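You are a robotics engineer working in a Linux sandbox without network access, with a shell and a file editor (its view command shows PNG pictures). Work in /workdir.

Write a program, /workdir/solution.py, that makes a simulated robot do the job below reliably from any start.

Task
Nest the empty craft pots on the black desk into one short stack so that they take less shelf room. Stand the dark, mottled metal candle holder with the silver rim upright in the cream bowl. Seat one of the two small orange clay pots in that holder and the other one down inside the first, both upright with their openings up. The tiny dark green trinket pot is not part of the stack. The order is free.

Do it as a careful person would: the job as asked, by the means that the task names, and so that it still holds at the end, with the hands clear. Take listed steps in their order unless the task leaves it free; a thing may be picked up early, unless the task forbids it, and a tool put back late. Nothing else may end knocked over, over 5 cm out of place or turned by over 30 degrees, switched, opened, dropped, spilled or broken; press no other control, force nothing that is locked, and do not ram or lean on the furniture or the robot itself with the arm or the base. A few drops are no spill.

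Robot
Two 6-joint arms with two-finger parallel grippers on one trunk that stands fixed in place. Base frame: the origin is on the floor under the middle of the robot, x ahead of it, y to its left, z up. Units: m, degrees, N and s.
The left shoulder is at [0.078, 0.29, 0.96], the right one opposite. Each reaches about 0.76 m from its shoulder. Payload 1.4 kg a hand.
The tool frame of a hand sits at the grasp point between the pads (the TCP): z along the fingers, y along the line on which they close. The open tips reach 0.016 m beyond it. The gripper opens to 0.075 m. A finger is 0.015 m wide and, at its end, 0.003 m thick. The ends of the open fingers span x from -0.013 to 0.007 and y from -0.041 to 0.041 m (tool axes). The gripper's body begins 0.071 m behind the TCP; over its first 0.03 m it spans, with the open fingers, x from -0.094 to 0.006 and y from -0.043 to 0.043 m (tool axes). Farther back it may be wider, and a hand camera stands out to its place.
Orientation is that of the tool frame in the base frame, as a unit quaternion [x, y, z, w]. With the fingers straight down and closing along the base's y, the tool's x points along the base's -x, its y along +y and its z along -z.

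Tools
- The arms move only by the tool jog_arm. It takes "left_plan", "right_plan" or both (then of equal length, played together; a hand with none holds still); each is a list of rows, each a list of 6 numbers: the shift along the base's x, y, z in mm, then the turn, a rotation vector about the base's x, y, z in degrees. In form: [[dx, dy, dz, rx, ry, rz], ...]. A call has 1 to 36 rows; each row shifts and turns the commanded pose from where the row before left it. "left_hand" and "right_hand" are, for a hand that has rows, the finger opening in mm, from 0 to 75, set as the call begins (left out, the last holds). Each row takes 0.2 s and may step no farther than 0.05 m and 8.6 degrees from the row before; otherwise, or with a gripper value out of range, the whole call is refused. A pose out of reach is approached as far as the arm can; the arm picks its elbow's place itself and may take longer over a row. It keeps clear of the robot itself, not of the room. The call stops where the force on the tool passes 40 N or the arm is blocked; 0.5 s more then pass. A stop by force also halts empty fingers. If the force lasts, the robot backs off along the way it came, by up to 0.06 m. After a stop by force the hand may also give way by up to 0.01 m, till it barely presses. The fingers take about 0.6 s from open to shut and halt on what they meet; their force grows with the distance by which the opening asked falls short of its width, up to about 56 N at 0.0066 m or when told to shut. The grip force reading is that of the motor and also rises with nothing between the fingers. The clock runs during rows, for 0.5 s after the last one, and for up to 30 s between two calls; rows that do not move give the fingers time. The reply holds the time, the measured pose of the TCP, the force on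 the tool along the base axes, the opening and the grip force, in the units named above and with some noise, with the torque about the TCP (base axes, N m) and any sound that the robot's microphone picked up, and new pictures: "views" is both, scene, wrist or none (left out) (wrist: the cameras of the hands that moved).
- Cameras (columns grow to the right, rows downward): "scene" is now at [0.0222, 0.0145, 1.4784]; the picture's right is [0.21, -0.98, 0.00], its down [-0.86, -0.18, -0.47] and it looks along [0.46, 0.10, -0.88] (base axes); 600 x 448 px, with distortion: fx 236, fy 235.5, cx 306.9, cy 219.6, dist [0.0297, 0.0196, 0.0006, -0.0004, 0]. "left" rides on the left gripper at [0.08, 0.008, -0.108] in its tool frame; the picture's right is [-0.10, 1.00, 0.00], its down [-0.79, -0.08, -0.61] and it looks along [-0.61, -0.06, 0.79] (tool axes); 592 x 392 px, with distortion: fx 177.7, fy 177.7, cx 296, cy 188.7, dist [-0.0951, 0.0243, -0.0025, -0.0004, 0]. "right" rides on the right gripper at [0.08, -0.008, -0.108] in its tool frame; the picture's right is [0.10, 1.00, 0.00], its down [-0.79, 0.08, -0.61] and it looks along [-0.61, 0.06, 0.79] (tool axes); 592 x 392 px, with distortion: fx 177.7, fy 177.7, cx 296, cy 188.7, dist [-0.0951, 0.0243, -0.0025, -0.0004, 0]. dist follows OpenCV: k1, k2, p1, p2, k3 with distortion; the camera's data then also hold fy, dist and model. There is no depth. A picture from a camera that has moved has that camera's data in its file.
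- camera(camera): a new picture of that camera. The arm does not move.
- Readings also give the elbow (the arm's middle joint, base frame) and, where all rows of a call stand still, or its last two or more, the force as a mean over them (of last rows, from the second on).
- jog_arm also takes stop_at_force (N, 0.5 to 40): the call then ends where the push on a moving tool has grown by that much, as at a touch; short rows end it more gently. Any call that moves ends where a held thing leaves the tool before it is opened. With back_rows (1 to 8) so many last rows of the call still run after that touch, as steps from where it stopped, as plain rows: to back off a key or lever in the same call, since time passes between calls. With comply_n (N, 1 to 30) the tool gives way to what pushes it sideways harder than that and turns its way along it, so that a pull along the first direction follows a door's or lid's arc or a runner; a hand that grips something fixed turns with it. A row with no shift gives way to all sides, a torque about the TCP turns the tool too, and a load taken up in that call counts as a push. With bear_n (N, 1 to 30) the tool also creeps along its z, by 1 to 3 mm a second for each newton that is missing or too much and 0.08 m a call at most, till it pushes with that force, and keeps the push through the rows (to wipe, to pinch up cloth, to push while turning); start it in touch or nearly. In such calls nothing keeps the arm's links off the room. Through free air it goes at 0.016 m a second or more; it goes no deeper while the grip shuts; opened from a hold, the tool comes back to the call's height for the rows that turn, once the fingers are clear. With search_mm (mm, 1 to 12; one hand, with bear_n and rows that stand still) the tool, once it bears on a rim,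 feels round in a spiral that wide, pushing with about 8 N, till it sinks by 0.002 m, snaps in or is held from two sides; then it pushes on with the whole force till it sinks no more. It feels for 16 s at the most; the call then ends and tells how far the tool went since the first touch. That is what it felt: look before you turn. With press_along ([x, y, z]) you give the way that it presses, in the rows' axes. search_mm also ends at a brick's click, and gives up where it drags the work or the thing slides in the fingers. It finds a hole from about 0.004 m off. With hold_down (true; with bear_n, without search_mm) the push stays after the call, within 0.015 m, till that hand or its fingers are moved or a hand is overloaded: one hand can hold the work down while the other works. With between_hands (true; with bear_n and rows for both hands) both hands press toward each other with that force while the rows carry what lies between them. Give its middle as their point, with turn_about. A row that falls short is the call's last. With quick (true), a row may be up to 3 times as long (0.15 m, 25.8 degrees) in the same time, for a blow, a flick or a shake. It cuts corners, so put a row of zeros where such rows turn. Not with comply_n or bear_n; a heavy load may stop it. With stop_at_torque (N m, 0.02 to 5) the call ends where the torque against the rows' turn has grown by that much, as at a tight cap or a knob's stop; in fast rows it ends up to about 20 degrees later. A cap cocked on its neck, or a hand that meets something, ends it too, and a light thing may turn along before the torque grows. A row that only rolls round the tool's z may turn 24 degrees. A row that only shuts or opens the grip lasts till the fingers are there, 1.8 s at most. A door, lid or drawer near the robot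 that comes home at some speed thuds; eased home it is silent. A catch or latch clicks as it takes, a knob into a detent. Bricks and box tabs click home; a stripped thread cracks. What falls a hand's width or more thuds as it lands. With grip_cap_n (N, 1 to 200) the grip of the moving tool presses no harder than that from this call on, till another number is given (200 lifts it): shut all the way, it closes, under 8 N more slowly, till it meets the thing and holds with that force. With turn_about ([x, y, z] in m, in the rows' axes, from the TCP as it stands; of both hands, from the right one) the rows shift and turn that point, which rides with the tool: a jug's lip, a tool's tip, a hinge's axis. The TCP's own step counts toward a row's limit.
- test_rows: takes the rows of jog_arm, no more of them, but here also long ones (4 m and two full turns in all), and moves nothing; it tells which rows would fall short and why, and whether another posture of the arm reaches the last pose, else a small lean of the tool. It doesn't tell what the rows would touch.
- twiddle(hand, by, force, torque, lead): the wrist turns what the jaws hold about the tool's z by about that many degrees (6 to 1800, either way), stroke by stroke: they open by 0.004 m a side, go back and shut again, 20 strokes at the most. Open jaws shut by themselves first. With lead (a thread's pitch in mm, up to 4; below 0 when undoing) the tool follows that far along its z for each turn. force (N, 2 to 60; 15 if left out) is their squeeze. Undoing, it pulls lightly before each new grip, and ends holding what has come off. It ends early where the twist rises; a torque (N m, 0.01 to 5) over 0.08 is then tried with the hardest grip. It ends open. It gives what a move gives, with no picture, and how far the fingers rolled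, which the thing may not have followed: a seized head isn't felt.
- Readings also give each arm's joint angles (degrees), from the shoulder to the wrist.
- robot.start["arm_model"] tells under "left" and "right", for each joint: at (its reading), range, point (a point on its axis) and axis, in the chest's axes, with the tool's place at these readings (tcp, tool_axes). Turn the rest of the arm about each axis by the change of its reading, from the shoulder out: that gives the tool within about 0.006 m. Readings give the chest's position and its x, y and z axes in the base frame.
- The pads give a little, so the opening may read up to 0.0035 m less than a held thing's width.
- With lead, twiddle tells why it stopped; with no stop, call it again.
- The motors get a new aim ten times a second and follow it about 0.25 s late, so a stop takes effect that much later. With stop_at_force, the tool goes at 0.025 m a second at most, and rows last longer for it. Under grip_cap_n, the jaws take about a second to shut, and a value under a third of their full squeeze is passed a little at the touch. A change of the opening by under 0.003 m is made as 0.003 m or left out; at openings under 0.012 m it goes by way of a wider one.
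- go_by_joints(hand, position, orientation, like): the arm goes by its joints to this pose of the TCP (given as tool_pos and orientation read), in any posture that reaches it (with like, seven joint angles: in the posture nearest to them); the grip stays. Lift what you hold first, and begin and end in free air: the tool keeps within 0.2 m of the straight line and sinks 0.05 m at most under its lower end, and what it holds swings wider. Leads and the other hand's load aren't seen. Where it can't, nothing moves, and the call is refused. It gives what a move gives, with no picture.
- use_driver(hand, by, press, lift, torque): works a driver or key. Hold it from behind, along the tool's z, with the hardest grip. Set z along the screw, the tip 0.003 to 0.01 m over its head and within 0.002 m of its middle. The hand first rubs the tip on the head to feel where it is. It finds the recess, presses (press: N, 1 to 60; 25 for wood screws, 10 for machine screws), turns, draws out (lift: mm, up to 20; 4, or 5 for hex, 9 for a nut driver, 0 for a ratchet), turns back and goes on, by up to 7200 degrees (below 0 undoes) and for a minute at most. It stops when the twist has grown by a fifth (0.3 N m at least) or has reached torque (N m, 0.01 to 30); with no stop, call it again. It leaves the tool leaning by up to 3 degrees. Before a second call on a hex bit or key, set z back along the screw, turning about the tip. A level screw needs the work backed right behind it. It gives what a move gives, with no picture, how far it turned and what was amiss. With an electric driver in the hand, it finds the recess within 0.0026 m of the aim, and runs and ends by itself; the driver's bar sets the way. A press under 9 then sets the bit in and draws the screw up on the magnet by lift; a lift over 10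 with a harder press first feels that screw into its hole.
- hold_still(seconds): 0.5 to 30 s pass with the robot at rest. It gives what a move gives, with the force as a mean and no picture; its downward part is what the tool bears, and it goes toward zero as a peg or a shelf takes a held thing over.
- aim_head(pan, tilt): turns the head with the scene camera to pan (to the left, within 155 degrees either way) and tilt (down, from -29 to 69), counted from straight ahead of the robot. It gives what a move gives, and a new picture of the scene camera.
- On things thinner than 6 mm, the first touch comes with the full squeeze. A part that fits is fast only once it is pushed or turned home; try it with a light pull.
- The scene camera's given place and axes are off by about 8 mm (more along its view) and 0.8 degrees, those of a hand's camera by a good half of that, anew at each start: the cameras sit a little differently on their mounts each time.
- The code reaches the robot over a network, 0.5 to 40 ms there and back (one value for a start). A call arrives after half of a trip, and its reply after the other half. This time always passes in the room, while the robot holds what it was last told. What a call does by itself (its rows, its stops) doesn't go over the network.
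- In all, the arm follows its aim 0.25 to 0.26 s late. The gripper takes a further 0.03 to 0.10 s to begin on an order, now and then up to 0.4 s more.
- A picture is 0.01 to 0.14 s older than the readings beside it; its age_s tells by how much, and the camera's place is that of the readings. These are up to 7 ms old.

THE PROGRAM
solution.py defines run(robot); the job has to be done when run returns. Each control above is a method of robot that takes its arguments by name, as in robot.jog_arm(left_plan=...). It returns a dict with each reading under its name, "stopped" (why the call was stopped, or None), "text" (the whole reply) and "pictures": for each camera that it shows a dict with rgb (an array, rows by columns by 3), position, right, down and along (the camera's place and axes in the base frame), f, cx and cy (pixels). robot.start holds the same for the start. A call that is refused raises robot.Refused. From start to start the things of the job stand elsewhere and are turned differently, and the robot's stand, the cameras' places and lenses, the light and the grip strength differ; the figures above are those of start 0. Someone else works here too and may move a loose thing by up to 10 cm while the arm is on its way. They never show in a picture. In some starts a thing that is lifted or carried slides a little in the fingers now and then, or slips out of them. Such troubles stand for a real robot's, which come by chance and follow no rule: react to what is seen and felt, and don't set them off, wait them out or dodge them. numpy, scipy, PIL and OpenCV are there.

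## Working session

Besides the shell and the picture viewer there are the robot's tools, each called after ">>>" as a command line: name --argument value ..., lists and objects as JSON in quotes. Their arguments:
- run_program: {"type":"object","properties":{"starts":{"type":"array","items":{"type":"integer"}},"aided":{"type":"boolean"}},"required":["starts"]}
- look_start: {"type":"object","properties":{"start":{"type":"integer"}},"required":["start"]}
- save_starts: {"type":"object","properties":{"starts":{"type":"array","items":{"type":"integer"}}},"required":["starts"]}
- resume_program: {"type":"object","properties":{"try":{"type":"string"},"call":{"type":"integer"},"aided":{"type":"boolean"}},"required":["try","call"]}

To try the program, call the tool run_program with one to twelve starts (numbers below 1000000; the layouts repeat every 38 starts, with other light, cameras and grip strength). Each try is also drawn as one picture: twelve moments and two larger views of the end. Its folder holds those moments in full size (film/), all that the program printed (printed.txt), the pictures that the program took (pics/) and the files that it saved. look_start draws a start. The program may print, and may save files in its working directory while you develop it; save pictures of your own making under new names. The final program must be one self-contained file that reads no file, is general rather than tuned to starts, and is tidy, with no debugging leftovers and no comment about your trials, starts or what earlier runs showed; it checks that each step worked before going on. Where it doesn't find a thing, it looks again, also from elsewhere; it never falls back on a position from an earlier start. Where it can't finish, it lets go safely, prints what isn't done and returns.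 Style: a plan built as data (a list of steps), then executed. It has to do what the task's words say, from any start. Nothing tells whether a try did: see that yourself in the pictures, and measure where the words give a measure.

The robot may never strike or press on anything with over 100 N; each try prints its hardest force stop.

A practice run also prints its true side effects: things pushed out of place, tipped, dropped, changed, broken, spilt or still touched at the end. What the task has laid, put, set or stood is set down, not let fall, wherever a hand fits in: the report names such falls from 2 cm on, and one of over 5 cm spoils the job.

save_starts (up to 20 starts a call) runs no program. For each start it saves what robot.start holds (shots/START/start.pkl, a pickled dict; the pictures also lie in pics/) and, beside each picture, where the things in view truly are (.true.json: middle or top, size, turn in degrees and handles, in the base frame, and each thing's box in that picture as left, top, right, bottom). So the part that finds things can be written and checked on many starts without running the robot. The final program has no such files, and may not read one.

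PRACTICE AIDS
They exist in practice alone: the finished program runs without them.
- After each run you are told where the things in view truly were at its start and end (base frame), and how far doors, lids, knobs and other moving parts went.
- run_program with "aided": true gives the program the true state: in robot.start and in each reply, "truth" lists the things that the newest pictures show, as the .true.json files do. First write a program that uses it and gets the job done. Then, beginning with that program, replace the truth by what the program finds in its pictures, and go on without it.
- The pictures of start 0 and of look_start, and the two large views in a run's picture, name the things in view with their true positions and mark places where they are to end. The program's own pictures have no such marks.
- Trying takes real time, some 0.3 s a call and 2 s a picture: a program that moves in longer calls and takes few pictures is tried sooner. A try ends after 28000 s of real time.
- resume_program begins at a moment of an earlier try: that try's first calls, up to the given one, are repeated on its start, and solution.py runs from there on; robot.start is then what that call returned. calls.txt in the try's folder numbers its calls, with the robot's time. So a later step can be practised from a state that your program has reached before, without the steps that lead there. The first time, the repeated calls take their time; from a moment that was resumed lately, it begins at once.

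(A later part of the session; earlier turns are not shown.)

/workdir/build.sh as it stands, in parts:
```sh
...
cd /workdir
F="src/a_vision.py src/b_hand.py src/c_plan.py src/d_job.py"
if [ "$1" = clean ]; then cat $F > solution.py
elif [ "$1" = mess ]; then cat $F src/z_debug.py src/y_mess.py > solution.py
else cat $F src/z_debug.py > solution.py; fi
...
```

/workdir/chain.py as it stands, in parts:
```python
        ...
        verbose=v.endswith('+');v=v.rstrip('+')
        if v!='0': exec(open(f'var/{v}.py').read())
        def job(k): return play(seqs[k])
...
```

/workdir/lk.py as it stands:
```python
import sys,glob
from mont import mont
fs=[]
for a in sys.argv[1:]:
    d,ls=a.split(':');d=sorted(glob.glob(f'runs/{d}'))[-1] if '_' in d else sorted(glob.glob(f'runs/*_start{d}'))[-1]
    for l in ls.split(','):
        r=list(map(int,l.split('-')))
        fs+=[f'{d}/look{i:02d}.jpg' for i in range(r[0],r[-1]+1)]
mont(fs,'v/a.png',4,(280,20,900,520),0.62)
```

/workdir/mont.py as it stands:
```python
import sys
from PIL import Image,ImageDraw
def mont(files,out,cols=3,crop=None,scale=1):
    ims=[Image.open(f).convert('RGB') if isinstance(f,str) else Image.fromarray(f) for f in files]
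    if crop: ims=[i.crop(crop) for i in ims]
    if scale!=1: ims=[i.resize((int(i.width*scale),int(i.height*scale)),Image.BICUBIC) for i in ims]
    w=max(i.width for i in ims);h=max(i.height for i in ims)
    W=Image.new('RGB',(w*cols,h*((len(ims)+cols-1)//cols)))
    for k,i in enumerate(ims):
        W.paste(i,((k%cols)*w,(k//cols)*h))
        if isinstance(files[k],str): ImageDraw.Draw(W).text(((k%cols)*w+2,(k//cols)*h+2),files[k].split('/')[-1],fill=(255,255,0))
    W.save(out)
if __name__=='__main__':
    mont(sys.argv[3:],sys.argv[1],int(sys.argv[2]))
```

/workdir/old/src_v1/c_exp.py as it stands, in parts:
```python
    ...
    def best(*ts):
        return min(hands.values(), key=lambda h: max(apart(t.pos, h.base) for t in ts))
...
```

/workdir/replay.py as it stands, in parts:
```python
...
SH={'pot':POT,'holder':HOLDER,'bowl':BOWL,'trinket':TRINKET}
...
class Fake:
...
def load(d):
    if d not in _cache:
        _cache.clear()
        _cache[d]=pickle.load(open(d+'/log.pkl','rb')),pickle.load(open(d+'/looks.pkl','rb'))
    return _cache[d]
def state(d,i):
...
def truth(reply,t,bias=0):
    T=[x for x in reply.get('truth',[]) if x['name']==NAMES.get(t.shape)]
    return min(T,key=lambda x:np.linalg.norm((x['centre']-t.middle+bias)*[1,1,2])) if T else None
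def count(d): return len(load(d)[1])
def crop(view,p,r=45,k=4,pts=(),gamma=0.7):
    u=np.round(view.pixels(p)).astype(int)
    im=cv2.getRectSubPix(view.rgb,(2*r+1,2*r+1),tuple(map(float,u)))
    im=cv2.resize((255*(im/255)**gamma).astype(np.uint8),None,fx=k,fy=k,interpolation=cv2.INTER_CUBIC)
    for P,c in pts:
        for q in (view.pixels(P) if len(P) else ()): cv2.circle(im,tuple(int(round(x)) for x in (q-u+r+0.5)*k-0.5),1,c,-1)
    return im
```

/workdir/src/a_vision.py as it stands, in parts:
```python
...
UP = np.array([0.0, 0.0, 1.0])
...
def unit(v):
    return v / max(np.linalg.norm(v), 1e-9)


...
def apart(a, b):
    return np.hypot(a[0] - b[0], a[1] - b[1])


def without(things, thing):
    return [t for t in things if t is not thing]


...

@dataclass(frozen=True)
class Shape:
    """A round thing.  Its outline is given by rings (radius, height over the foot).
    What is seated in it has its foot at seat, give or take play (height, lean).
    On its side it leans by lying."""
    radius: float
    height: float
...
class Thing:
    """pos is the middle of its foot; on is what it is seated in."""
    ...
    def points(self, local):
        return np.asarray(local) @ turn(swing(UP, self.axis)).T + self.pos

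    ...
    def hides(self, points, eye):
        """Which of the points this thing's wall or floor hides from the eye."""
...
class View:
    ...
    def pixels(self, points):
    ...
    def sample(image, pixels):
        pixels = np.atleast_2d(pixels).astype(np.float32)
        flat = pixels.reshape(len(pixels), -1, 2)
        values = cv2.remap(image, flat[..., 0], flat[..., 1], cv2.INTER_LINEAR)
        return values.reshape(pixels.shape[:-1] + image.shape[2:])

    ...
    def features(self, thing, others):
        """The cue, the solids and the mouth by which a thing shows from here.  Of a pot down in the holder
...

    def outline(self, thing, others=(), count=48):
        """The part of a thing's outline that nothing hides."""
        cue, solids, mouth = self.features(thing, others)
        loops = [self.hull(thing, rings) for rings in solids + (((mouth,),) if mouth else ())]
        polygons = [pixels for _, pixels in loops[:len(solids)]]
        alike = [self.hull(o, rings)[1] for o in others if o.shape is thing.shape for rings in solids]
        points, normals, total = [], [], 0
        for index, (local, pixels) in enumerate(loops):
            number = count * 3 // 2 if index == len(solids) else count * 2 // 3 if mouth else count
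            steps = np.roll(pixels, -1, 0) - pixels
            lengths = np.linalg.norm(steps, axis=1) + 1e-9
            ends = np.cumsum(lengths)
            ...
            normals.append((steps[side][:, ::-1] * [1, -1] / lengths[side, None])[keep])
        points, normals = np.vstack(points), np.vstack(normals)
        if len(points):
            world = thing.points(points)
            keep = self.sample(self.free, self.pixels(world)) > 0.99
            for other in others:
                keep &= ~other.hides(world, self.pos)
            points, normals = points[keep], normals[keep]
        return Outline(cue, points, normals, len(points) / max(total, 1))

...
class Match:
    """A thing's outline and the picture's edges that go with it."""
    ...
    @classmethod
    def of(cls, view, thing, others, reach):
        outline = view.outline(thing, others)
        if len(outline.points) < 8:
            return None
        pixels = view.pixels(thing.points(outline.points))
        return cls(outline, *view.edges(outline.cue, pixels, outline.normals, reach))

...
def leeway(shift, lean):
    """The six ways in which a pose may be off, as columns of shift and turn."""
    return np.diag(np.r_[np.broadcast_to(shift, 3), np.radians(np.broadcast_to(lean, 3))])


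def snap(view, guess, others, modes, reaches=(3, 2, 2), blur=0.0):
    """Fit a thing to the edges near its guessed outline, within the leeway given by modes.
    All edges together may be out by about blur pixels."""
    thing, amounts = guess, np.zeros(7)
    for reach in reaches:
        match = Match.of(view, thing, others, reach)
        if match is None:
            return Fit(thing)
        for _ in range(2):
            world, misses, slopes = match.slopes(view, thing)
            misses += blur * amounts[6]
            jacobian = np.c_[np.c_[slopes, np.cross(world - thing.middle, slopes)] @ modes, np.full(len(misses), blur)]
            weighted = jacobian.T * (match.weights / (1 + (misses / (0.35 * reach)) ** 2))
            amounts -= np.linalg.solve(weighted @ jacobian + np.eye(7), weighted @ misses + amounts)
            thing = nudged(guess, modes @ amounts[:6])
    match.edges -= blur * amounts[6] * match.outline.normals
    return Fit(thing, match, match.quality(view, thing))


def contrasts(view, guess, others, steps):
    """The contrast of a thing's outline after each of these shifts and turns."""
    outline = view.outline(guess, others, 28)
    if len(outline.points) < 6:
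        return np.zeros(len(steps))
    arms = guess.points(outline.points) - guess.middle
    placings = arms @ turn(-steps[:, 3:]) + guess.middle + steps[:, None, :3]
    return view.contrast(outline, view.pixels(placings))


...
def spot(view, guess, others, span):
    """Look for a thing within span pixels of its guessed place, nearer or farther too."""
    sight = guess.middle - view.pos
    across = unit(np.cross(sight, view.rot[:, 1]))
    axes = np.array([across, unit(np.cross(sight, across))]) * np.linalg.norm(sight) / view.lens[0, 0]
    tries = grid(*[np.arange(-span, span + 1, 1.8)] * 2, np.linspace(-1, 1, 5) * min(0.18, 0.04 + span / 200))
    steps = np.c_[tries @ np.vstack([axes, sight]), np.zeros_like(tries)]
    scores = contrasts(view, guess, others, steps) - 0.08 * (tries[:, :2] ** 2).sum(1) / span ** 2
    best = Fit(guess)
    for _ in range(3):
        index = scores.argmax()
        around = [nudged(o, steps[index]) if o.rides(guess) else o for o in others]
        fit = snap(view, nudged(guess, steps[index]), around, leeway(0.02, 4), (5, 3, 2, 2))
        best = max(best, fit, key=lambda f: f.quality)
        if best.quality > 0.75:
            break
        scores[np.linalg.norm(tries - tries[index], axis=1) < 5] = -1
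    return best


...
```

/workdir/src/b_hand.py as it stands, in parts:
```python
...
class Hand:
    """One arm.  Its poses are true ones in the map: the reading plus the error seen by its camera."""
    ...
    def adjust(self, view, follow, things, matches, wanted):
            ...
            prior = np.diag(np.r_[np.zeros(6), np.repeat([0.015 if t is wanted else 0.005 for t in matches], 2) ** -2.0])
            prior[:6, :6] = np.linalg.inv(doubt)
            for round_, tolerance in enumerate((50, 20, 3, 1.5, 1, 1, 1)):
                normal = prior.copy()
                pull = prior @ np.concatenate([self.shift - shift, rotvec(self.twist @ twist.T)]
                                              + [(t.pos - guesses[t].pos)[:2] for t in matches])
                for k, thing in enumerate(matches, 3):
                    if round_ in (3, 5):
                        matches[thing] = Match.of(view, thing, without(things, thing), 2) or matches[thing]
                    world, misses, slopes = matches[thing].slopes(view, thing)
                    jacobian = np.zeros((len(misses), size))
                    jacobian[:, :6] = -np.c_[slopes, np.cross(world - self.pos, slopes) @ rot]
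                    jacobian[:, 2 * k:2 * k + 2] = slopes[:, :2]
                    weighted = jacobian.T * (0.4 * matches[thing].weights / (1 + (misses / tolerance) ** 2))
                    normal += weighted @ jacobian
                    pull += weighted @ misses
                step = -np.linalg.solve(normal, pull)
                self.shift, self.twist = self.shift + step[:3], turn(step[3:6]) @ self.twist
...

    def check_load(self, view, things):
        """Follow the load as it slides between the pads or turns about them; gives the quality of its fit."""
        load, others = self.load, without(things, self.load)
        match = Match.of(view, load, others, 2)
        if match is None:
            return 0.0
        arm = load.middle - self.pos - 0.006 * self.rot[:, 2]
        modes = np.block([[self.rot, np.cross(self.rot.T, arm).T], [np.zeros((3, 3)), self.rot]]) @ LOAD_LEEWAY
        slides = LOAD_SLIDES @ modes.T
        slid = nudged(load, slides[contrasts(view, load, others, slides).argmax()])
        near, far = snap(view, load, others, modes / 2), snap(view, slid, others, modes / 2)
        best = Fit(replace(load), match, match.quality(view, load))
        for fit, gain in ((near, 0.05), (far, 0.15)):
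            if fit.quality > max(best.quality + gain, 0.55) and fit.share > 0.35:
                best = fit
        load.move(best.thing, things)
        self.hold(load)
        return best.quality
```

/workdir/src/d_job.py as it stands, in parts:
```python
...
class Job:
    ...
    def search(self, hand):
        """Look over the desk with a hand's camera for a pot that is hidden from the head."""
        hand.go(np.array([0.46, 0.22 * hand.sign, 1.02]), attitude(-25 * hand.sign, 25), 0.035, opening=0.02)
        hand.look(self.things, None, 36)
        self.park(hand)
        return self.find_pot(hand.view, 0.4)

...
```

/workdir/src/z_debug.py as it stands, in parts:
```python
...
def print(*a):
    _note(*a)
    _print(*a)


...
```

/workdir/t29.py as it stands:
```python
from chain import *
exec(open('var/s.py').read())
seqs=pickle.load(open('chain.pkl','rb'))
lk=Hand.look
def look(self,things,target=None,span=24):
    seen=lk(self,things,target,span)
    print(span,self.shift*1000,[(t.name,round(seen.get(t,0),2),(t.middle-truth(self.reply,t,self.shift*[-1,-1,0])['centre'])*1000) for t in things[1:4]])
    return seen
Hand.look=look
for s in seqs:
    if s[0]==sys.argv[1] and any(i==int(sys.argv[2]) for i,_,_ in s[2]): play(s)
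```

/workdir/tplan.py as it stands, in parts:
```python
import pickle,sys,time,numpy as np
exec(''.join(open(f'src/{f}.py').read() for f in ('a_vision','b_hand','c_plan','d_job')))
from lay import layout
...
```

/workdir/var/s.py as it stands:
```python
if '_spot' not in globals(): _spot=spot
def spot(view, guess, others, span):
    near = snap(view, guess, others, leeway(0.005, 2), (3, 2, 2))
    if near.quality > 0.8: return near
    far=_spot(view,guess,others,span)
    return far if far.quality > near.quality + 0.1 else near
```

```bash
cd /workdir && export OMP_NUM_THREADS=1 OPENBLAS_NUM_THREADS=1; sed -i "s#exec(open(f'var/{v}.py').read())#exec(open(f'var/{v}.py').read(),sys.modules['replay'].__dict__)#" chain.py; sed -i "s#exec(open('var/s.py').read())#exec(open('var/s.py').read(),sys.modules['replay'].__dict__)#" t29.py; python3 chain.py s+;  python3 t29.py 012_start3 35
```

```text
s
  pot>holder  (12,) n=24 xy 1.3/2.5/3.8 z 0.9/1.6/4.7 tilt 1.4/2.9/3.1 q [0.62, 0.62, 0.66, 0.68]
  pot>holder  (8,) n=24 xy 1.8/2.8/3.3 z 0.8/1.6/2.7 tilt 1.1/2.3/2.8 q [0.19, 0.83, 0.93, 0.96]
  pot>pot     (12,) n=24 xy 2.0/4.6/5.4 z 1.1/2.0/3.6 tilt 1.2/2.7/3.3 q [0.75, 0.9, 0.91, 0.93]
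      012_start17 29 [-4.8 -1.6  1.9] 3 0 0.97
      015_start12 38 [ 3.4  4.1 -3.6] 2 1 0.9
      015_start35 22 [ 4.9 -2.4 -1.8] 3 0 0.93
  pot>pot     (8,) n=24 xy 2.6/4.8/10.5 z 1.6/2.9/4.9 tilt 1.1/1.8/6.7 q [0.2, 0.53, 0.68, 0.69]
      012_start18 80 [ 8.3  6.5 -4.9] 13 6 0.68
      015_start12 39 [ 4.1  5.1 -3.6] 2 1 0.9
  holder>bowl (12,) n=22 xy 1.6/3.0/3.7 z 1.8/2.9/7.7 tilt 1.2/2.8/4.3 q [0.63, 0.69, 0.7, 0.73]
      015_start51 42 [ 2.2 -0.8  7.7] 5 9 0.69
  holder>bowl (8,) n=22 xy 1.9/4.3/5.4 z 1.4/2.2/8.6 tilt 1.3/2.6/4.2 q [0.31, 0.5, 0.61, 0.62]
      012_start26 32 [ 4.7 -2.6 -1.4] 2 1 0.92
      015_start17 30 [ 4.9  1.7 -0.5] 2 1 0.83
      015_start51 43 [ 1.5 -4.1  8.6] 6 7 0.73
20 [-27.5  14.8  12.5] [('holder', 0, array([-19.1,  10.5,   0. ])), ('pot', 0, array([-18.8,   8.7,   0.9])), ('pot', 0.82, array([-19.1,  12.6,   1.8]))]
28 [-21.9  11.8  12.5] [('holder', 0.85, array([-14.4,  11.7,   0. ])), ('pot', 1.0, array([-15.2,  12.4,   0.9])), ('pot', 0.95, array([-14.5,  10.8,   1. ]))]
12 [-20.   12.   11.6] [('holder', 0.68, array([-13.8,  13. ,   0. ])), ('pot', 0, array([-14.6,  13.7,   0.9])), ('pot', 0.96, array([-12.8,  11.8,  -0.6]))]
8 [-18.7  11.5  12.5] [('holder', 0.86, array([-11.6,  12.3,   0. ])), ('pot', 0, array([-12.4,  15. ,  -0.1])), ('pot', 0.53, array([-11. ,  11.4,   0.3]))]
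```

```bash
cd /workdir && export OMP_NUM_THREADS=1 OPENBLAS_NUM_THREADS=1; python3 - <<'E'
def sub(f,a,b,n=1):
    s=open(f).read(); assert s.count(a)>=1,(f,a); assert n==0 or s.count(a)==n,(a,s.count(a)); open(f,'w').write(s.replace(a,b))
A='src/a_vision.py'
sub(A,'''    """Look for a thing within span pixels of its guessed place, nearer or farther too."""
''','''    """Look for a thing at its guessed place, then within span pixels of it, nearer or farther too."""
    near = snap(view, guess, others, leeway(0.005, 2))
    if near.quality > 0.8:
        return near
''')
sub(A,'''        scores[np.linalg.norm(tries - tries[index], axis=1) < 5] = -1
    return best
''','''        scores[np.linalg.norm(tries - tries[index], axis=1) < 5] = -1
    return best if best.quality > near.quality + 0.1 else near
''')
E
mk(){ python3 - "$1" "$2" "$3" <<'E'
import sys,re,textwrap
s=open('src/b_hand.py').read();i=s.index('    def check_load');f=textwrap.dedent(s[i:])
assert sys.argv[2] in f
open(f'var/{sys.argv[1]}.py','w').write(f.replace(sys.argv[2],sys.argv[3])+'\nHand.check_load=check_load\n')
E
}
mk l1 "modes / 2)" "modes / 2, blur=0.5)"; mk l2 "modes / 2)" "modes / 3, blur=0.8)"; mk l3 "((near, 0.05), (far, 0.15))" "((near, 0.15), (far, 0.2))"
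python3 chain.py l1 l2 l3
```

```text
l1
  pot>holder  (12,) n=24 xy 1.6/2.9/4.1 z 1.1/2.2/5.4 tilt 1.7/2.5/15.8 q [0.62, 0.64, 0.69, 0.7]
  pot>holder  (8,) n=24 xy 1.7/2.8/3.5 z 0.8/1.6/2.8 tilt 1.1/2.0/2.7 q [0.09, 0.82, 0.93, 0.95]
  pot>pot     (12,) n=24 xy 2.0/4.5/5.4 z 1.4/2.2/3.7 tilt 1.2/3.0/3.3 q [0.79, 0.9, 0.9, 0.91]
  pot>pot     (8,) n=24 xy 3.1/5.4/13.8 z 1.8/3.0/4.1 tilt 1.2/2.6/6.5 q [0.33, 0.53, 0.57, 0.61]
  holder>bowl (12,) n=22 xy 1.8/3.3/4.0 z 2.0/2.6/15.2 tilt 1.0/2.3/2.9 q [0.59, 0.7, 0.73, 0.73]
  holder>bowl (8,) n=22 xy 1.8/3.7/5.0 z 1.7/2.2/14.0 tilt 1.3/2.3/4.0 q [0.31, 0.53, 0.64, 0.67]
l2
  pot>holder  (12,) n=24 xy 2.7/4.4/4.9 z 1.4/2.5/4.1 tilt 1.7/2.7/11.9 q [0.62, 0.67, 0.7, 0.7]
  pot>holder  (8,) n=24 xy 3.0/5.1/6.2 z 1.8/3.1/4.3 tilt 1.1/2.4/3.4 q [0.0, 0.72, 0.93, 0.96]
  pot>pot     (12,) n=24 xy 2.4/4.7/7.4 z 1.7/2.5/4.5 tilt 1.2/2.5/4.0 q [0.87, 0.89, 0.91, 0.92]
  pot>pot     (8,) n=24 xy 3.5/5.8/14.4 z 2.0/3.6/4.4 tilt 1.0/2.0/5.5 q [0.33, 0.53, 0.62, 0.67]
  holder>bowl (12,) n=22 xy 2.6/4.3/5.4 z 1.5/2.9/6.0 tilt 1.2/2.9/6.2 q [0.55, 0.63, 0.65, 0.65]
  holder>bowl (8,) n=22 xy 2.5/4.4/4.7 z 1.4/3.2/4.7 tilt 2.1/5.4/8.2 q [0.36, 0.38, 0.44, 0.55]
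l3
  pot>holder  (12,) n=24 xy 1.5/2.6/4.2 z 0.8/2.2/4.7 tilt 1.6/3.0/4.4 q [0.58, 0.59, 0.61, 0.62]
  pot>holder  (8,) n=24 xy 1.9/3.0/3.3 z 0.9/1.7/2.7 tilt 1.1/2.1/3.1 q [0.19, 0.83, 0.93, 0.95]
  pot>pot     (12,) n=24 xy 2.4/4.2/6.9 z 1.4/2.5/4.1 tilt 1.0/2.1/2.8 q [0.75, 0.79, 0.8, 0.83]
  pot>pot     (8,) n=24 xy 3.1/5.7/10.5 z 1.8/3.7/4.9 tilt 1.1/1.9/6.7 q [0.33, 0.4, 0.6, 0.68]
  holder>bowl (12,) n=22 xy 1.7/3.5/3.7 z 1.6/3.0/6.7 tilt 1.3/3.7/6.3 q [0.56, 0.57, 0.63, 0.63]
  holder>bowl (8,) n=22 xy 1.7/3.3/3.7 z 1.4/2.8/5.4 tilt 1.6/4.0/6.6 q [0.31, 0.5, 0.56, 0.6]
```

```bash
cd /workdir && grep -v '!!' runs/015_start56/notes.txt | sed -n '/^== holder bowl/,$p' | sed -e 's/ sh=.*tw=\[[^]]*\]//' -e 's/| pot.*n\([0-9]\)$/n\1/' -e 's/  */ /g' | grep -v "^map\|^plan" | cut -c1-150 | head -50
```

```text
== holder bowl left [ -1. -39. 58.]
L25 c144 l z=0.908 o=13.9 miss=[ -4 1 -13] | holder q0.88 [381 30 0] 0d e[3 3 0] 0d n3
L26 c147 l z=0.847 o=13.9 miss=[ 0 -1 -1] | holder q0.82 [382 31 0] 0d e[4 4 0] 0d n3
L27 c154 l z=0.798 o=13.9 miss=[-1 0 0] | holder q0.00 [382 31 0] 0d e[4 4 0] 0d n2
L28 c155 l z=0.800 o=13.9 miss=[-1 0 0] | holder q0.71 [389 19 0] 0d e[11 -8 0] 0d n3
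L29 c160 l z=0.845 o=13.9 miss=[ 0 -1 0] | holder q0.79 [382 31 0] 0d e[4 4 0] 0d n3
L30 c170 l z=0.799 o=13.9 miss=[-1 0 0] | holder q0.00 [382 31 0] 0d e[4 4 0] 0d n2
L31 c171 l z=0.799 o=13.9 miss=[-1 0 0] | holder q0.00 [382 31 0] 0d e[4 4 0] 0d n2
Setback: the holder is not where it was
L32 c177 l z=0.892 o=19.9 miss=[-1 -2 -8] | holder q0.84 [384 30 0] 0d e[6 3 0] 0d n3
L33 c178 l z=0.893 o=19.9 miss=[-1 -2 -8] | holder q0.85 [384 30 0] 0d e[6 3 0] 0d n3
== holder bowl left [-1. 39. 58.]
L34 c181 l z=0.906 o=13.9 miss=[ -4 0 -12] | holder q0.81 [385 30 0] 0d e[7 3 0] 0d n3
L35 c185 l z=0.848 o=13.9 miss=[-1 0 -1] | holder q0.82 [386 32 0] 0d e[8 5 0] 0d n3
L36 c193 l z=0.796 o=13.9 miss=[ 1 -1 2] | holder q0.00 [386 32 0] 0d e[8 5 0] 0d n2
L37 c194 l z=0.797 o=13.9 miss=[ 1 -1 2] | holder q0.46 [391 15 0] 0d e[ 13 -12 0] 0d n3
L38 c198 l z=0.844 o=13.9 miss=[-1 0 1] | holder q0.83 [386 31 0] 0d e[8 4 0] 0d n3
L39 c206 l z=0.799 o=13.9 miss=[0 0 0] | holder q0.66 [393 26 0] 0d e[15 -1 0] 0d n3
L40 c210 l z=0.846 o=13.9 miss=[0 1 1] | holder q0.85 [387 32 0] 0d e[9 5 0] 0d n3
L41 c218 l z=0.798 o=13.9 miss=[0 0 1] | holder q0.00 [387 32 0] 0d e[9 5 0] 0d n2
L42 c219 l z=0.798 o=13.9 miss=[0 0 1] | holder q0.00 [387 32 0] 0d e[9 5 0] 0d n2
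Setback: the holder is not where it was
L43 c225 l z=0.892 o=19.9 miss=[-1 -2 -7] | holder q0.84 [385 30 0] 0d e[7 3 0] 0d n3
L44 c226 l z=0.892 o=19.9 miss=[-1 -2 -7] | holder q0.85 [385 30 0] 0d e[7 3 0] 0d n3
== holder bowl left [-1. 39. 58.]
L45 c229 l z=0.906 o=13.9 miss=[ -2 0 -12] | holder q0.82 [387 29 0] 0d e[9 2 0] 0d n3
L46 c232 l z=0.847 o=13.9 miss=[ 0 0 -1] | holder q0.84 [388 31 0] 0d e[10 4 0] 0d n3
L47 c238 l z=0.798 o=13.9 miss=[0 0 0] | holder q0.00 [388 31 0] 0d e[10 4 0] 0d n2
L48 c239 l z=0.798 o=13.9 miss=[0 0 0] | holder q0.00 [388 31 0] 0d e[10 4 0] 0d n2
Setback: the holder is not where it was
L49 c245 l z=0.892 o=19.9 miss=[ 1 0 -9] | holder q0.83 [386 30 0] 0d e[8 3 0] 0d n3
L50 c246 l z=0.892 o=19.9 miss=[ 1 0 -9] | holder q0.84 [386 30 0] 0d e[8 3 0] 0d n3
== holder bowl left [-1. 39. 58.]
L51 c249 l z=0.903 o=13.9 miss=[-1 3 -9] | holder q0.80 [387 30 0] 0d e[9 3 0] 0d n3
L52 c253 l z=0.847 o=13.9 miss=[ 0 1 -1] | holder q0.83 [388 31 0] 0d e[10 4 0] 0d n3
L53 c260 l z=0.797 o=13.9 miss=[0 1 1] | holder q0.00 [388 31 0] 0d e[10 4 0] 0d n2
L54 c261 l z=0.798 o=13.9 miss=[0 1 1] | holder q0.00 [388 31 0] 0d e[10 4 0] 0d n2
Setback: the holder is not where it was
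L55 c267 l z=0.890 o=19.9 miss=[ 0 -1 -5] | holder q0.87 [386 29 0] 0d e[8 2 0] 0d n3
L56 c268 l z=0.890 o=19.9 miss=[ 0 -1 -5] | holder q0.87 [386 29 0] 0d e[8 2 0] 0d n3
== holder bowl left [-1. 39. 58.]
L57 c271 l z=0.906 o=13.9 miss=[ -2 0 -13] | holder q0.82 [387 29 0] 0d e[9 2 0] 0d n3
L58 c274 l z=0.847 o=13.9 miss=[ 0 1 -1] | holder q0.82 [389 30 0] 0d e[11 3 0] 0d n3
L59 c280 l z=0.799 o=13.9 miss=[ 1 1 -1] | holder q0.70 [394 25 0] 0d e[16 -2 0] 0d n3
Setback: stopped in row 7 (left hand): the held thing left the tool; the commanded pose is now the measured one
L60 c291 l z=0.885 o=19.9 miss=[ 1 -3 -1] | holder q0.80 [383 31 0] 0d e[8 2 0] 0d n3
L61 c292 l z=0.885 o=19.9 miss=[ 1 -3 -1] | holder q0.83 [383 31 0] 0d e[8 2 0] 0d n3
== holder bowl left [-1. 39. 58.]
L62 c295 l z=0.900 o=13.9 miss=[-1 1 -5] | holder q0.81 [384 31 0] 0d e[9 2 0] 0d n3
L63 c298 l z=0.848 o=13.9 miss=[ 0 1 -2] | holder q0.83 [386 32 0] 0d e[11 3 0] 0d n3
```

```bash
cd /workdir && python3 lk.py 015_start56:26-28,31,37,39,53,59; grep -v '!!' runs/015_start35/notes.txt | sed -n '/^== holder bowl/,$p' | sed -e 's/ sh=.*tw=\[[^]]*\]//' -e 's/| pot.*n\([0-9]\)$/n\1/' -e 's/  */ /g' | cut -c1-150 | head -14
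```

```text
== holder bowl left [-1. 39. 57.]
L25 c155 l z=0.897 o=14.3 miss=[0 1 0] | holder q0.91 [581 -40 0] 0d e[ 2 -3 0] 0d n2
L26 c160 l z=0.849 o=14.3 miss=[0 0 0] | holder q0.58 [597 -38 0] 0d e[18 -1 0] 0d n2
L27 c173 l z=0.819 o=14.0 miss=[-11 9 -24] | holder q0.46 [576 -40 0] 0d e[-3 -3 0] 0d n2
L28 c182 l z=0.844 o=14.3 miss=[0 1 1] | holder q0.56 [571 -36 0] 0d e[-8 1 0] 0d n2
L29 c191 l z=0.819 o=14.0 miss=[ -8 11 -20] | holder q0.64 [570 -44 0] 0d e[-9 -7 0] 0d n3
L30 c198 l z=0.845 o=14.3 miss=[-1 -1 -1] | holder q0.53 [569 -45 0] 0d e[ -8 -12 0] 0d n2
L31 c206 l z=0.814 o=14.3 miss=[ -8 6 -15] | holder q0.55 [566 -50 0] 0d e[-11 -17 0] 0d n3
Setback: the fingers do not get round the holder
L32 c216 r z=0.887 o=20.0 miss=[ 0 0 -7] | holder q0.67 [580 -40 0] 0d e[ 4 -6 0] 0d n3
L33 c217 r z=0.889 o=20.0 miss=[ 0 0 -7] | holder q0.74 [581 -41 0] 0d e[ 5 -7 0] 0d n3
map [('bowl', 699, -55, 0, None), ('holder', 581, -41, 0, None), ('pot', 574, -32, 0, 'holder'), ('pot', 574, -32, 4, 'pot'), ('trinket', 825, 245, 0,
plan 1s: holder>bowl r57
== holder bowl right [ -1. -39. 57.]
```

View /workdir/v/a.png

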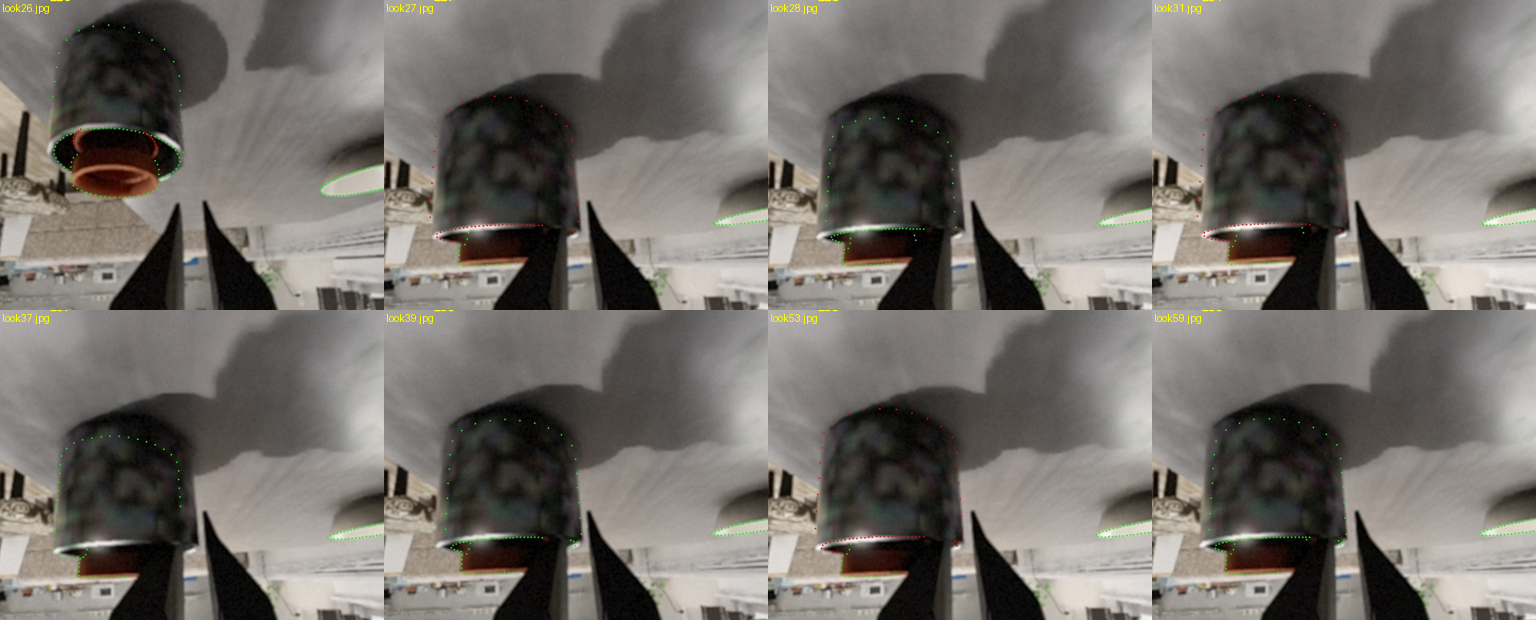

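```bash
cd /workdir && cat > chain2.py <<'E'
import pickle,glob,sys,os,re,numpy as np
from replay import *
def build(pats):
    seqs=[]
    for d in sorted(sum((glob.glob('runs/'+p) for p in pats),[])):
        if not os.path.exists(d+'/looks.pkl'): continue
        (start,log),looks=load(d)
        st={k:start[k] for k in start if k not in('pictures','truth','text')}
        on=False
        for line in open(d+'/notes.txt'):
            if line.startswith('=='): on=True; seqs.append((d[5:],st,[])); continue
            if line.startswith('Setback'): on=False
            m=re.match(r'L(\d+) ',line)
            if m and on:
                i=int(m[1]);s=looks[i]
                if s['load'] is not None: on=False; continue
                if s['span'] in (30,28,52,40): continue
                r={k:v for k,v in log[s['call']][2].items() if k!='text'};r['text']=''
                seqs[-1][2].append((i,s,r))
    pickle.dump(seqs,open('chain2.pkl','wb'));print(len(seqs))
def play(seq):
    d,start,items=seq;out=[];ref=None
    for n,(i,s,r) in enumerate(items):
        if n==0:
            h=Hand(Fake(start,r),s['side'])
            for k in ('shift','twist','mount','doubt','seen_from'): setattr(h,k,s[k])
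            things=[Thing(a,SH[a.split()[-1]],p.copy(),x.copy()) for a,p,x,_ in s['things']]
            for t,x in zip(things,s['things']): t.on=None if x[3] is None else things[x[3]]
        h.robot.r=h.reply=r
        t=things[s['target']]
        seen=h.look(things,t,s['span'])
        tr=truth(r,t,-h.shift*[1,1,0])
        if not tr: break
        e=(t.middle-tr['centre']-h.shift)*1000
        if n==0:
            if t not in seen: break
            ref=e;c0=np.array(tr['centre'])
        moved=apart(c0,tr['centre'])
        if n: out.append((d,i,t.name,s['span'],e-ref,seen.get(t,0),moved))
        if moved>0.02: break
    return out
if __name__=='__main__':
    if sys.argv[1]=='build': build(sys.argv[2:]); sys.exit()
    from multiprocessing import Pool
    seqs=pickle.load(open('chain2.pkl','rb'))
    for v in sys.argv[1:]:
        verbose=v.endswith('+');v=v.rstrip('+')
        if v!='0': exec(open(f'var/{v}.py').read(),sys.modules['replay'].__dict__)
        def job(k): return play(seqs[k])
        with Pool(2) as p: res=sum(p.map(job,range(len(seqs))),[])
        print(v)
        for kind in ('pot','holder'):
            R=[x for x in res if x[2]==kind and x[6]<0.02];xy=np.array([np.hypot(*x[4][:2]) for x in R]);z=np.array([abs(x[4][2]) for x in R])
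            f=lambda a:f"{a.mean():.1f}/{np.percentile(a,90):.1f}/{a.max():.1f}"
            print(' ',kind,len(R),'xy',f(xy),'z',f(z),'unseen',sum(x[5]==0 for x in R),'moved:',[(round(x[5],2),round(np.hypot(*x[4][:2]))) for x in res if x[2]==kind and x[6]>=0.02])
            if verbose:
                for x in R:
                    if np.hypot(*x[4][:2])>7 or x[5]==0: print('     ',x[0],x[1],x[3],x[4],round(x[5],2))
E
export OMP_NUM_THREADS=1 OPENBLAS_NUM_THREADS=1; python3 chain2.py build '012_*' '015_*'; python3 chain2.py 0+
```

```text
107
0
  pot 108 xy 2.2/4.7/9.1 z 0.8/1.5/4.3 unseen 0 moved: [(0, 92), (0, 61), (0, 69), (0, 68), (0, 83), (0, 77), (0, 69), (0, 90)]
      012_start3 30 12 [ 7.5 -5.2  2.9] 0.87
  holder 127 xy 2.3/4.1/12.6 z 1.5/2.3/9.1 unseen 10 moved: [(0, 77)]
      012_start18 84 12 [ 5.  -9.9 -0.3] 0.77
      015_start35 29 12 [-6.   4.  -1.1] 0.63
      015_start35 30 14 [-4.  -0.  -1.1] 0
      015_start56 27 12 [-2.2  0.   0.5] 0
      015_start56 30 12 [-2.5  0.5  1.2] 0
      015_start56 36 12 [-0.9  1.6  0.4] 0
      015_start56 39 12 [-1.2  1.4  1. ] 0
      015_start56 41 12 [-0.3  2.8  1.1] 0
      015_start56 47 12 [-0.2  1.4  0.5] 0
      015_start56 53 12 [-0.6  2.5  0.2] 0
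      015_start56 70 12 [-1.2  1.2  0.6] 0
      015_start56 79 12 [  3.1 -12.2  -0.4] 0.73
      015_start56 81 12 [-0.5  1.5  0.6] 0
```

```bash
cd /workdir && cat > t30.py <<'E'
from replay import *
np.set_printoptions(precision=2,suppress=True,linewidth=220)
ims=[]
for a in sys.argv[1:]:
    d,i=a.split(':');h,things,target,span,reply=state('runs/'+d,int(i))
    def adj(view,follow,things,matches,wanted): return {}
    h.adjust=adj;h.look(things,target,span);v=h.view;oth=without(things,target)
    near=snap(v,target,oth,leeway(0.005,2));far=spot(v,target,oth,span);o=v.outline(target,oth)
    px=v.pixels(target.points(o.points))
    wide=[np.tanh((v.sample(v.cues[o.cue],px-k*o.normals)-v.sample(v.cues[o.cue],px+k*o.normals))/0.15).mean() for k in (1.4,3,5)]
    print(a,'steep %.2f'%(unit(v.pos-target.top)@UP),len(o.points),'near %.2f'%near.quality,(near.thing.pos-target.pos)*1000,'spot %.2f'%far.quality,(far.thing.pos-target.pos)*1000,np.array(wide))
    m=near.match
    im=crop(v,target.middle,60,3,[(target.points(o.points),(255,0,0))],0.6);u=np.round(v.pixels(target.middle))
    for q,w in zip(m.edges,m.weights): cv2.circle(im,tuple(int(round(x)) for x in (q-u+60.5)*3-0.5),1,(0,int(255*w),255-int(255*w)),-1)
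    ims.append(im)
cv2.imwrite('v/a.png',np.hstack(ims)[...,::-1])
E
python3 t30.py 015_start56:27 015_start56:79 012_start18:84 015_start35:26
```

```text
015_start56:27 steep 0.12 58 near 0.38 [-0.05 -1.11 -1.23] spot 0.48 [  2.3  -10.29  -1.86] [0.82 0.83 0.83]
015_start56:79 steep 0.13 57 near 0.42 [ 0.62 -1.15 -1.88] spot 0.75 [  2.97 -13.21  -3.25] [0.73 0.78 0.85]
012_start18:84 steep 0.14 61 near 0.40 [ 1.88 -0.59 -0.75] spot 0.80 [  8.11 -18.93  -3.  ] [0.12 0.3  0.67]
015_start35:26 steep 0.15 63 near 0.68 [-0.22  3.34  0.22] spot 0.68 [-0.22  3.34  0.22] [0.42 0.75 0.95]
```

View /workdir/v/a.png

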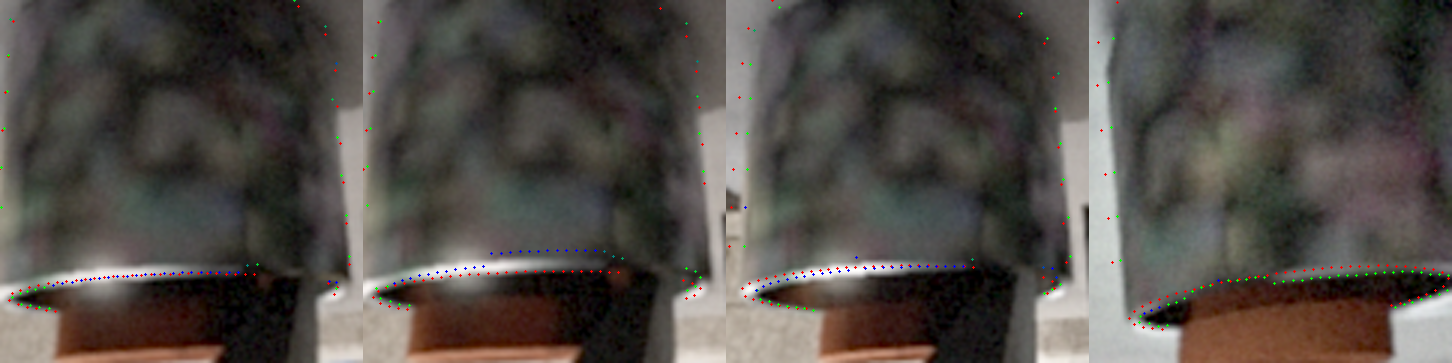

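```bash
cd /workdir && export OMP_NUM_THREADS=1 OPENBLAS_NUM_THREADS=1; cat > mkvar.py <<'E'
import sys,textwrap,re
# mkvar.py name file Class.method old new [old new ...]
name,f,meth=sys.argv[1:4];s=open(f'src/{f}.py').read()
cls,m=meth.split('.') if '.' in meth else (None,meth)
i=s.index(('    ' if cls else '\n')+f'def {m}(');r=re.search(r'\n(    def |    @|\S)' if cls else r'\n\S',s[i+5:]);src=textwrap.dedent(s[i:i+5+r.start()] if r else s[i:])
for a,b in zip(sys.argv[4::2],sys.argv[5::2]):
    assert a in src,a; src=src.replace(a,b)
open(f'var/{name}.py','a').write(src+(f'\n{cls}.{m}={m}\n' if cls else '\n'))
E
rm -f var/m?.py
python3 mkvar.py m1 a_vision View.outline "            if mouth:
" "            if mouth or thing.shape is HOLDER:
" "< mouth[1] - 0.004" "< thing.shape.height - 0.004"
cp var/m1.py var/m2.py; python3 mkvar.py m2 a_vision View.features "steep > 0.12" "steep > 0.06"
python3 mkvar.py m3 a_vision View.outline "            if mouth:
" "            if mouth or thing.shape is HOLDER and (self.pos - thing.top) @ thing.axis > 0:
" "< mouth[1] - 0.004" "< thing.shape.height - 0.004"
python3 mkvar.py m3 a_vision View.features "steep > 0.12" "steep > 0.08"
python3 chain2.py m1+ m2+ m3+ | grep -v "^  pot"; python3 chain.py m1 m2 m3 | grep -v "pot>holder"
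```

```text
m1
      012_start3 30 12 [ 7.5 -5.2  2.9] 0.87
  holder 127 xy 2.6/5.0/15.9 z 1.5/2.4/9.1 unseen 8 moved: [(0, 77)]
      012_start18 84 12 [ 5.  -9.9 -0.3] 0.77
      015_start35 27 12 [-8.   3.2  4. ] 0.48
      015_start35 28 14 [-6.8  1.9  3.4] 0.66
      015_start35 29 12 [-7.8  4.9 -0.1] 0.58
      015_start35 30 14 [-7.   0.4 -1. ] 0.46
      015_start56 27 12 [  2.1 -10.3   0.4] 0.67
      015_start56 30 12 [-2.3  0.3  1.1] 0
      015_start56 36 12 [-0.9  1.6  0.4] 0
      015_start56 39 12 [ 3.2 -9.7  0.5] 0.7
      015_start56 41 12 [-0.2  2.5  1. ] 0
      015_start56 47 12 [-0.2  1.4  0.5] 0
      015_start56 53 12 [-0.6  2.5  0.2] 0
      015_start56 64 12 [-3.8  1.2  0.8] 0
      015_start56 70 12 [-1.2  1.2  0.6] 0
      015_start56 76 12 [-1.   1.7  0.3] 0
      015_start56 79 12 [  3.6 -15.5  -0.9] 0.66
      015_start56 81 12 [ 2.  -8.2  0.4] 0.66
m2
      012_start3 30 12 [ 7.5 -5.2  2.9] 0.87
  holder 127 xy 2.2/4.0/9.4 z 1.7/2.5/9.1 unseen 1 moved: [(0, 77)]
      015_start35 27 12 [-6.6  3.6  4. ] 0.54
      015_start35 29 12 [-7.8  1.6  1.3] 0
      015_start35 31 12 [-9.3  1.7  2.3] 0.51
m3
      012_start3 30 12 [ 7.5 -5.2  2.9] 0.87
  holder 127 xy 2.1/4.1/8.1 z 1.6/2.3/9.1 unseen 2 moved: [(0, 77)]
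      015_start34 19 12 [ 1.2 -0.2  1.1] 0
      015_start35 29 12 [-6.9  4.3 -1.1] 0.55
      015_start35 30 14 [-4.9  0.3 -1.1] 0
m1
  pot>pot     (12,) n=24 xy 2.0/4.6/5.4 z 1.1/2.0/3.6 tilt 1.2/2.7/3.3 q [0.75, 0.9, 0.91, 0.93]
  pot>pot     (8,) n=24 xy 2.6/4.8/10.5 z 1.6/2.9/4.9 tilt 1.1/1.8/6.7 q [0.2, 0.53, 0.68, 0.69]
  holder>bowl (12,) n=22 xy 1.5/2.9/3.7 z 1.9/2.8/7.7 tilt 1.4/2.9/4.9 q [0.61, 0.63, 0.69, 0.76]
  holder>bowl (8,) n=22 xy 1.8/4.3/5.4 z 2.0/2.7/10.0 tilt 2.2/4.2/12.5 q [0.0, 0.0, 0.33, 0.5]
m2
  pot>pot     (12,) n=24 xy 2.0/4.6/5.4 z 1.1/2.0/3.6 tilt 1.2/2.7/3.3 q [0.75, 0.9, 0.91, 0.93]
  pot>pot     (8,) n=24 xy 2.6/4.8/10.5 z 1.6/2.9/4.9 tilt 1.1/1.6/6.7 q [0.2, 0.53, 0.68, 0.69]
  holder>bowl (12,) n=22 xy 2.1/3.7/6.7 z 2.0/2.8/7.7 tilt 1.4/2.7/6.3 q [0.38, 0.59, 0.63, 0.68]
  holder>bowl (8,) n=22 xy 2.4/5.2/6.7 z 2.0/4.1/10.0 tilt 2.2/4.1/12.5 q [0.0, 0.0, 0.37, 0.5]
m3
  pot>pot     (12,) n=24 xy 2.0/4.6/5.4 z 1.1/2.0/3.6 tilt 1.2/2.7/3.3 q [0.75, 0.9, 0.91, 0.93]
  pot>pot     (8,) n=24 xy 2.6/4.8/10.5 z 1.6/2.9/4.9 tilt 1.1/1.8/6.7 q [0.2, 0.53, 0.68, 0.69]
  holder>bowl (12,) n=22 xy 1.9/3.4/8.4 z 1.7/2.8/7.7 tilt 1.1/1.9/4.3 q [0.19, 0.63, 0.69, 0.7]
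  holder>bowl (8,) n=22 xy 2.0/4.4/5.4 z 1.6/2.1/8.6 tilt 1.5/3.1/4.9 q [0.31, 0.62, 0.62, 0.63]
```

```bash
cd /workdir && export OMP_NUM_THREADS=1 OPENBLAS_NUM_THREADS=1; python3 - <<'E'
def sub(f,a,b,n=1):
    s=open(f).read(); assert s.count(a)>=1,(f,a); assert n==0 or s.count(a)==n,(a,s.count(a)); open(f,'w').write(s.replace(a,b))
A,B,C,D,Z='src/a_vision.py','src/b_hand.py','src/c_plan.py','src/d_job.py','src/z_debug.py'
sub(A,'''@dataclass
class Outline:
    """Points in a thing's frame, their outward normals in the picture, and the share of the whole that they are."""
    cue: str
''','''@dataclass
class Outline:
    """Points in a thing's frame, their outward normals in the picture, and the share of the whole that they are."""
    features: tuple
    cue: str
''')
sub(A,'''    def outline(self, thing, others=(), count=48):
        """The part of a thing's outline that nothing hides."""
        cue, solids, mouth = self.features(thing, others)
''','''    def outline(self, thing, others, features=None, count=48):
        """The part of a thing's outline that nothing hides."""
        cue, solids, mouth = features = features or self.features(thing, others)
''')
sub(A,"return Outline(cue, points,","return Outline(features, cue, points,")
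sub(A,'''    def of(cls, view, thing, others, reach):
        outline = view.outline(thing, others)
''','''    def of(cls, view, thing, others, reach, features=None):
        outline = view.outline(thing, others, features)
''')
sub(A,"reaches=(3, 2, 2), blur=0.0):","reaches=(3, 2, 2), blur=0.0, features=None):")
sub(A,'''    thing, amounts = guess, np.zeros(7)
    for reach in reaches:
        match = Match.of(view, thing, others, reach)
''','''    thing, amounts, features = guess, np.zeros(7), features or view.features(guess, others)
    for reach in reaches:
        match = Match.of(view, thing, others, reach, features)
''')
sub(A,"view.outline(guess, others, 28)","view.outline(guess, others, count=28)")
sub(A,"leeway(0.02, 4), (5, 3, 2, 2))","leeway(0.02, 4), (5, 3, 2, 2), 0, view.features(guess, others))")
sub(B,'''                        matches[thing] = Match.of(view, thing, without(things, thing), 2) or matches[thing]
''','''                        features = matches[thing].outline.features
                        matches[thing] = Match.of(view, thing, without(things, thing), 2, features) or matches[thing]
''')
E
rm var/m?.py; python3 mkvar.py m2 a_vision View.features "steep > 0.12" "steep > 0.06"
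python3 chain2.py 0+ m2+ | grep -v "^  pot"; python3 chain.py 0 m2 | grep -v "pot>"
```

```text
0
      012_start3 30 12 [ 7.5 -5.2  2.9] 0.87
  holder 127 xy 2.1/3.9/8.1 z 1.5/2.2/9.1 unseen 1 moved: [(0, 77)]
      015_start35 29 12 [-6.9  4.3 -1.1] 0.55
      015_start35 30 14 [-4.9  0.3 -1.1] 0
m2
      012_start3 30 12 [ 7.5 -5.2  2.9] 0.87
  holder 127 xy 2.1/4.0/8.1 z 1.6/2.3/9.1 unseen 1 moved: [(0, 77)]
      015_start35 29 12 [-6.9  4.3 -1.1] 0.55
      015_start35 30 14 [-4.9  0.3 -1.1] 0
0
  holder>bowl (12,) n=22 xy 1.5/3.0/3.7 z 1.7/2.9/6.8 tilt 1.2/2.9/5.0 q [0.63, 0.7, 0.72, 0.76]
  holder>bowl (8,) n=22 xy 1.8/3.7/5.4 z 1.3/2.2/5.4 tilt 1.6/3.2/5.6 q [0.31, 0.5, 0.53, 0.53]
m2
  holder>bowl (12,) n=22 xy 1.5/3.0/3.7 z 1.7/2.8/6.8 tilt 1.1/2.8/5.0 q [0.63, 0.7, 0.76, 0.76]
  holder>bowl (8,) n=22 xy 2.2/5.0/7.4 z 1.4/2.2/6.9 tilt 2.0/5.3/9.1 q [0.31, 0.59, 0.61, 0.62]
```

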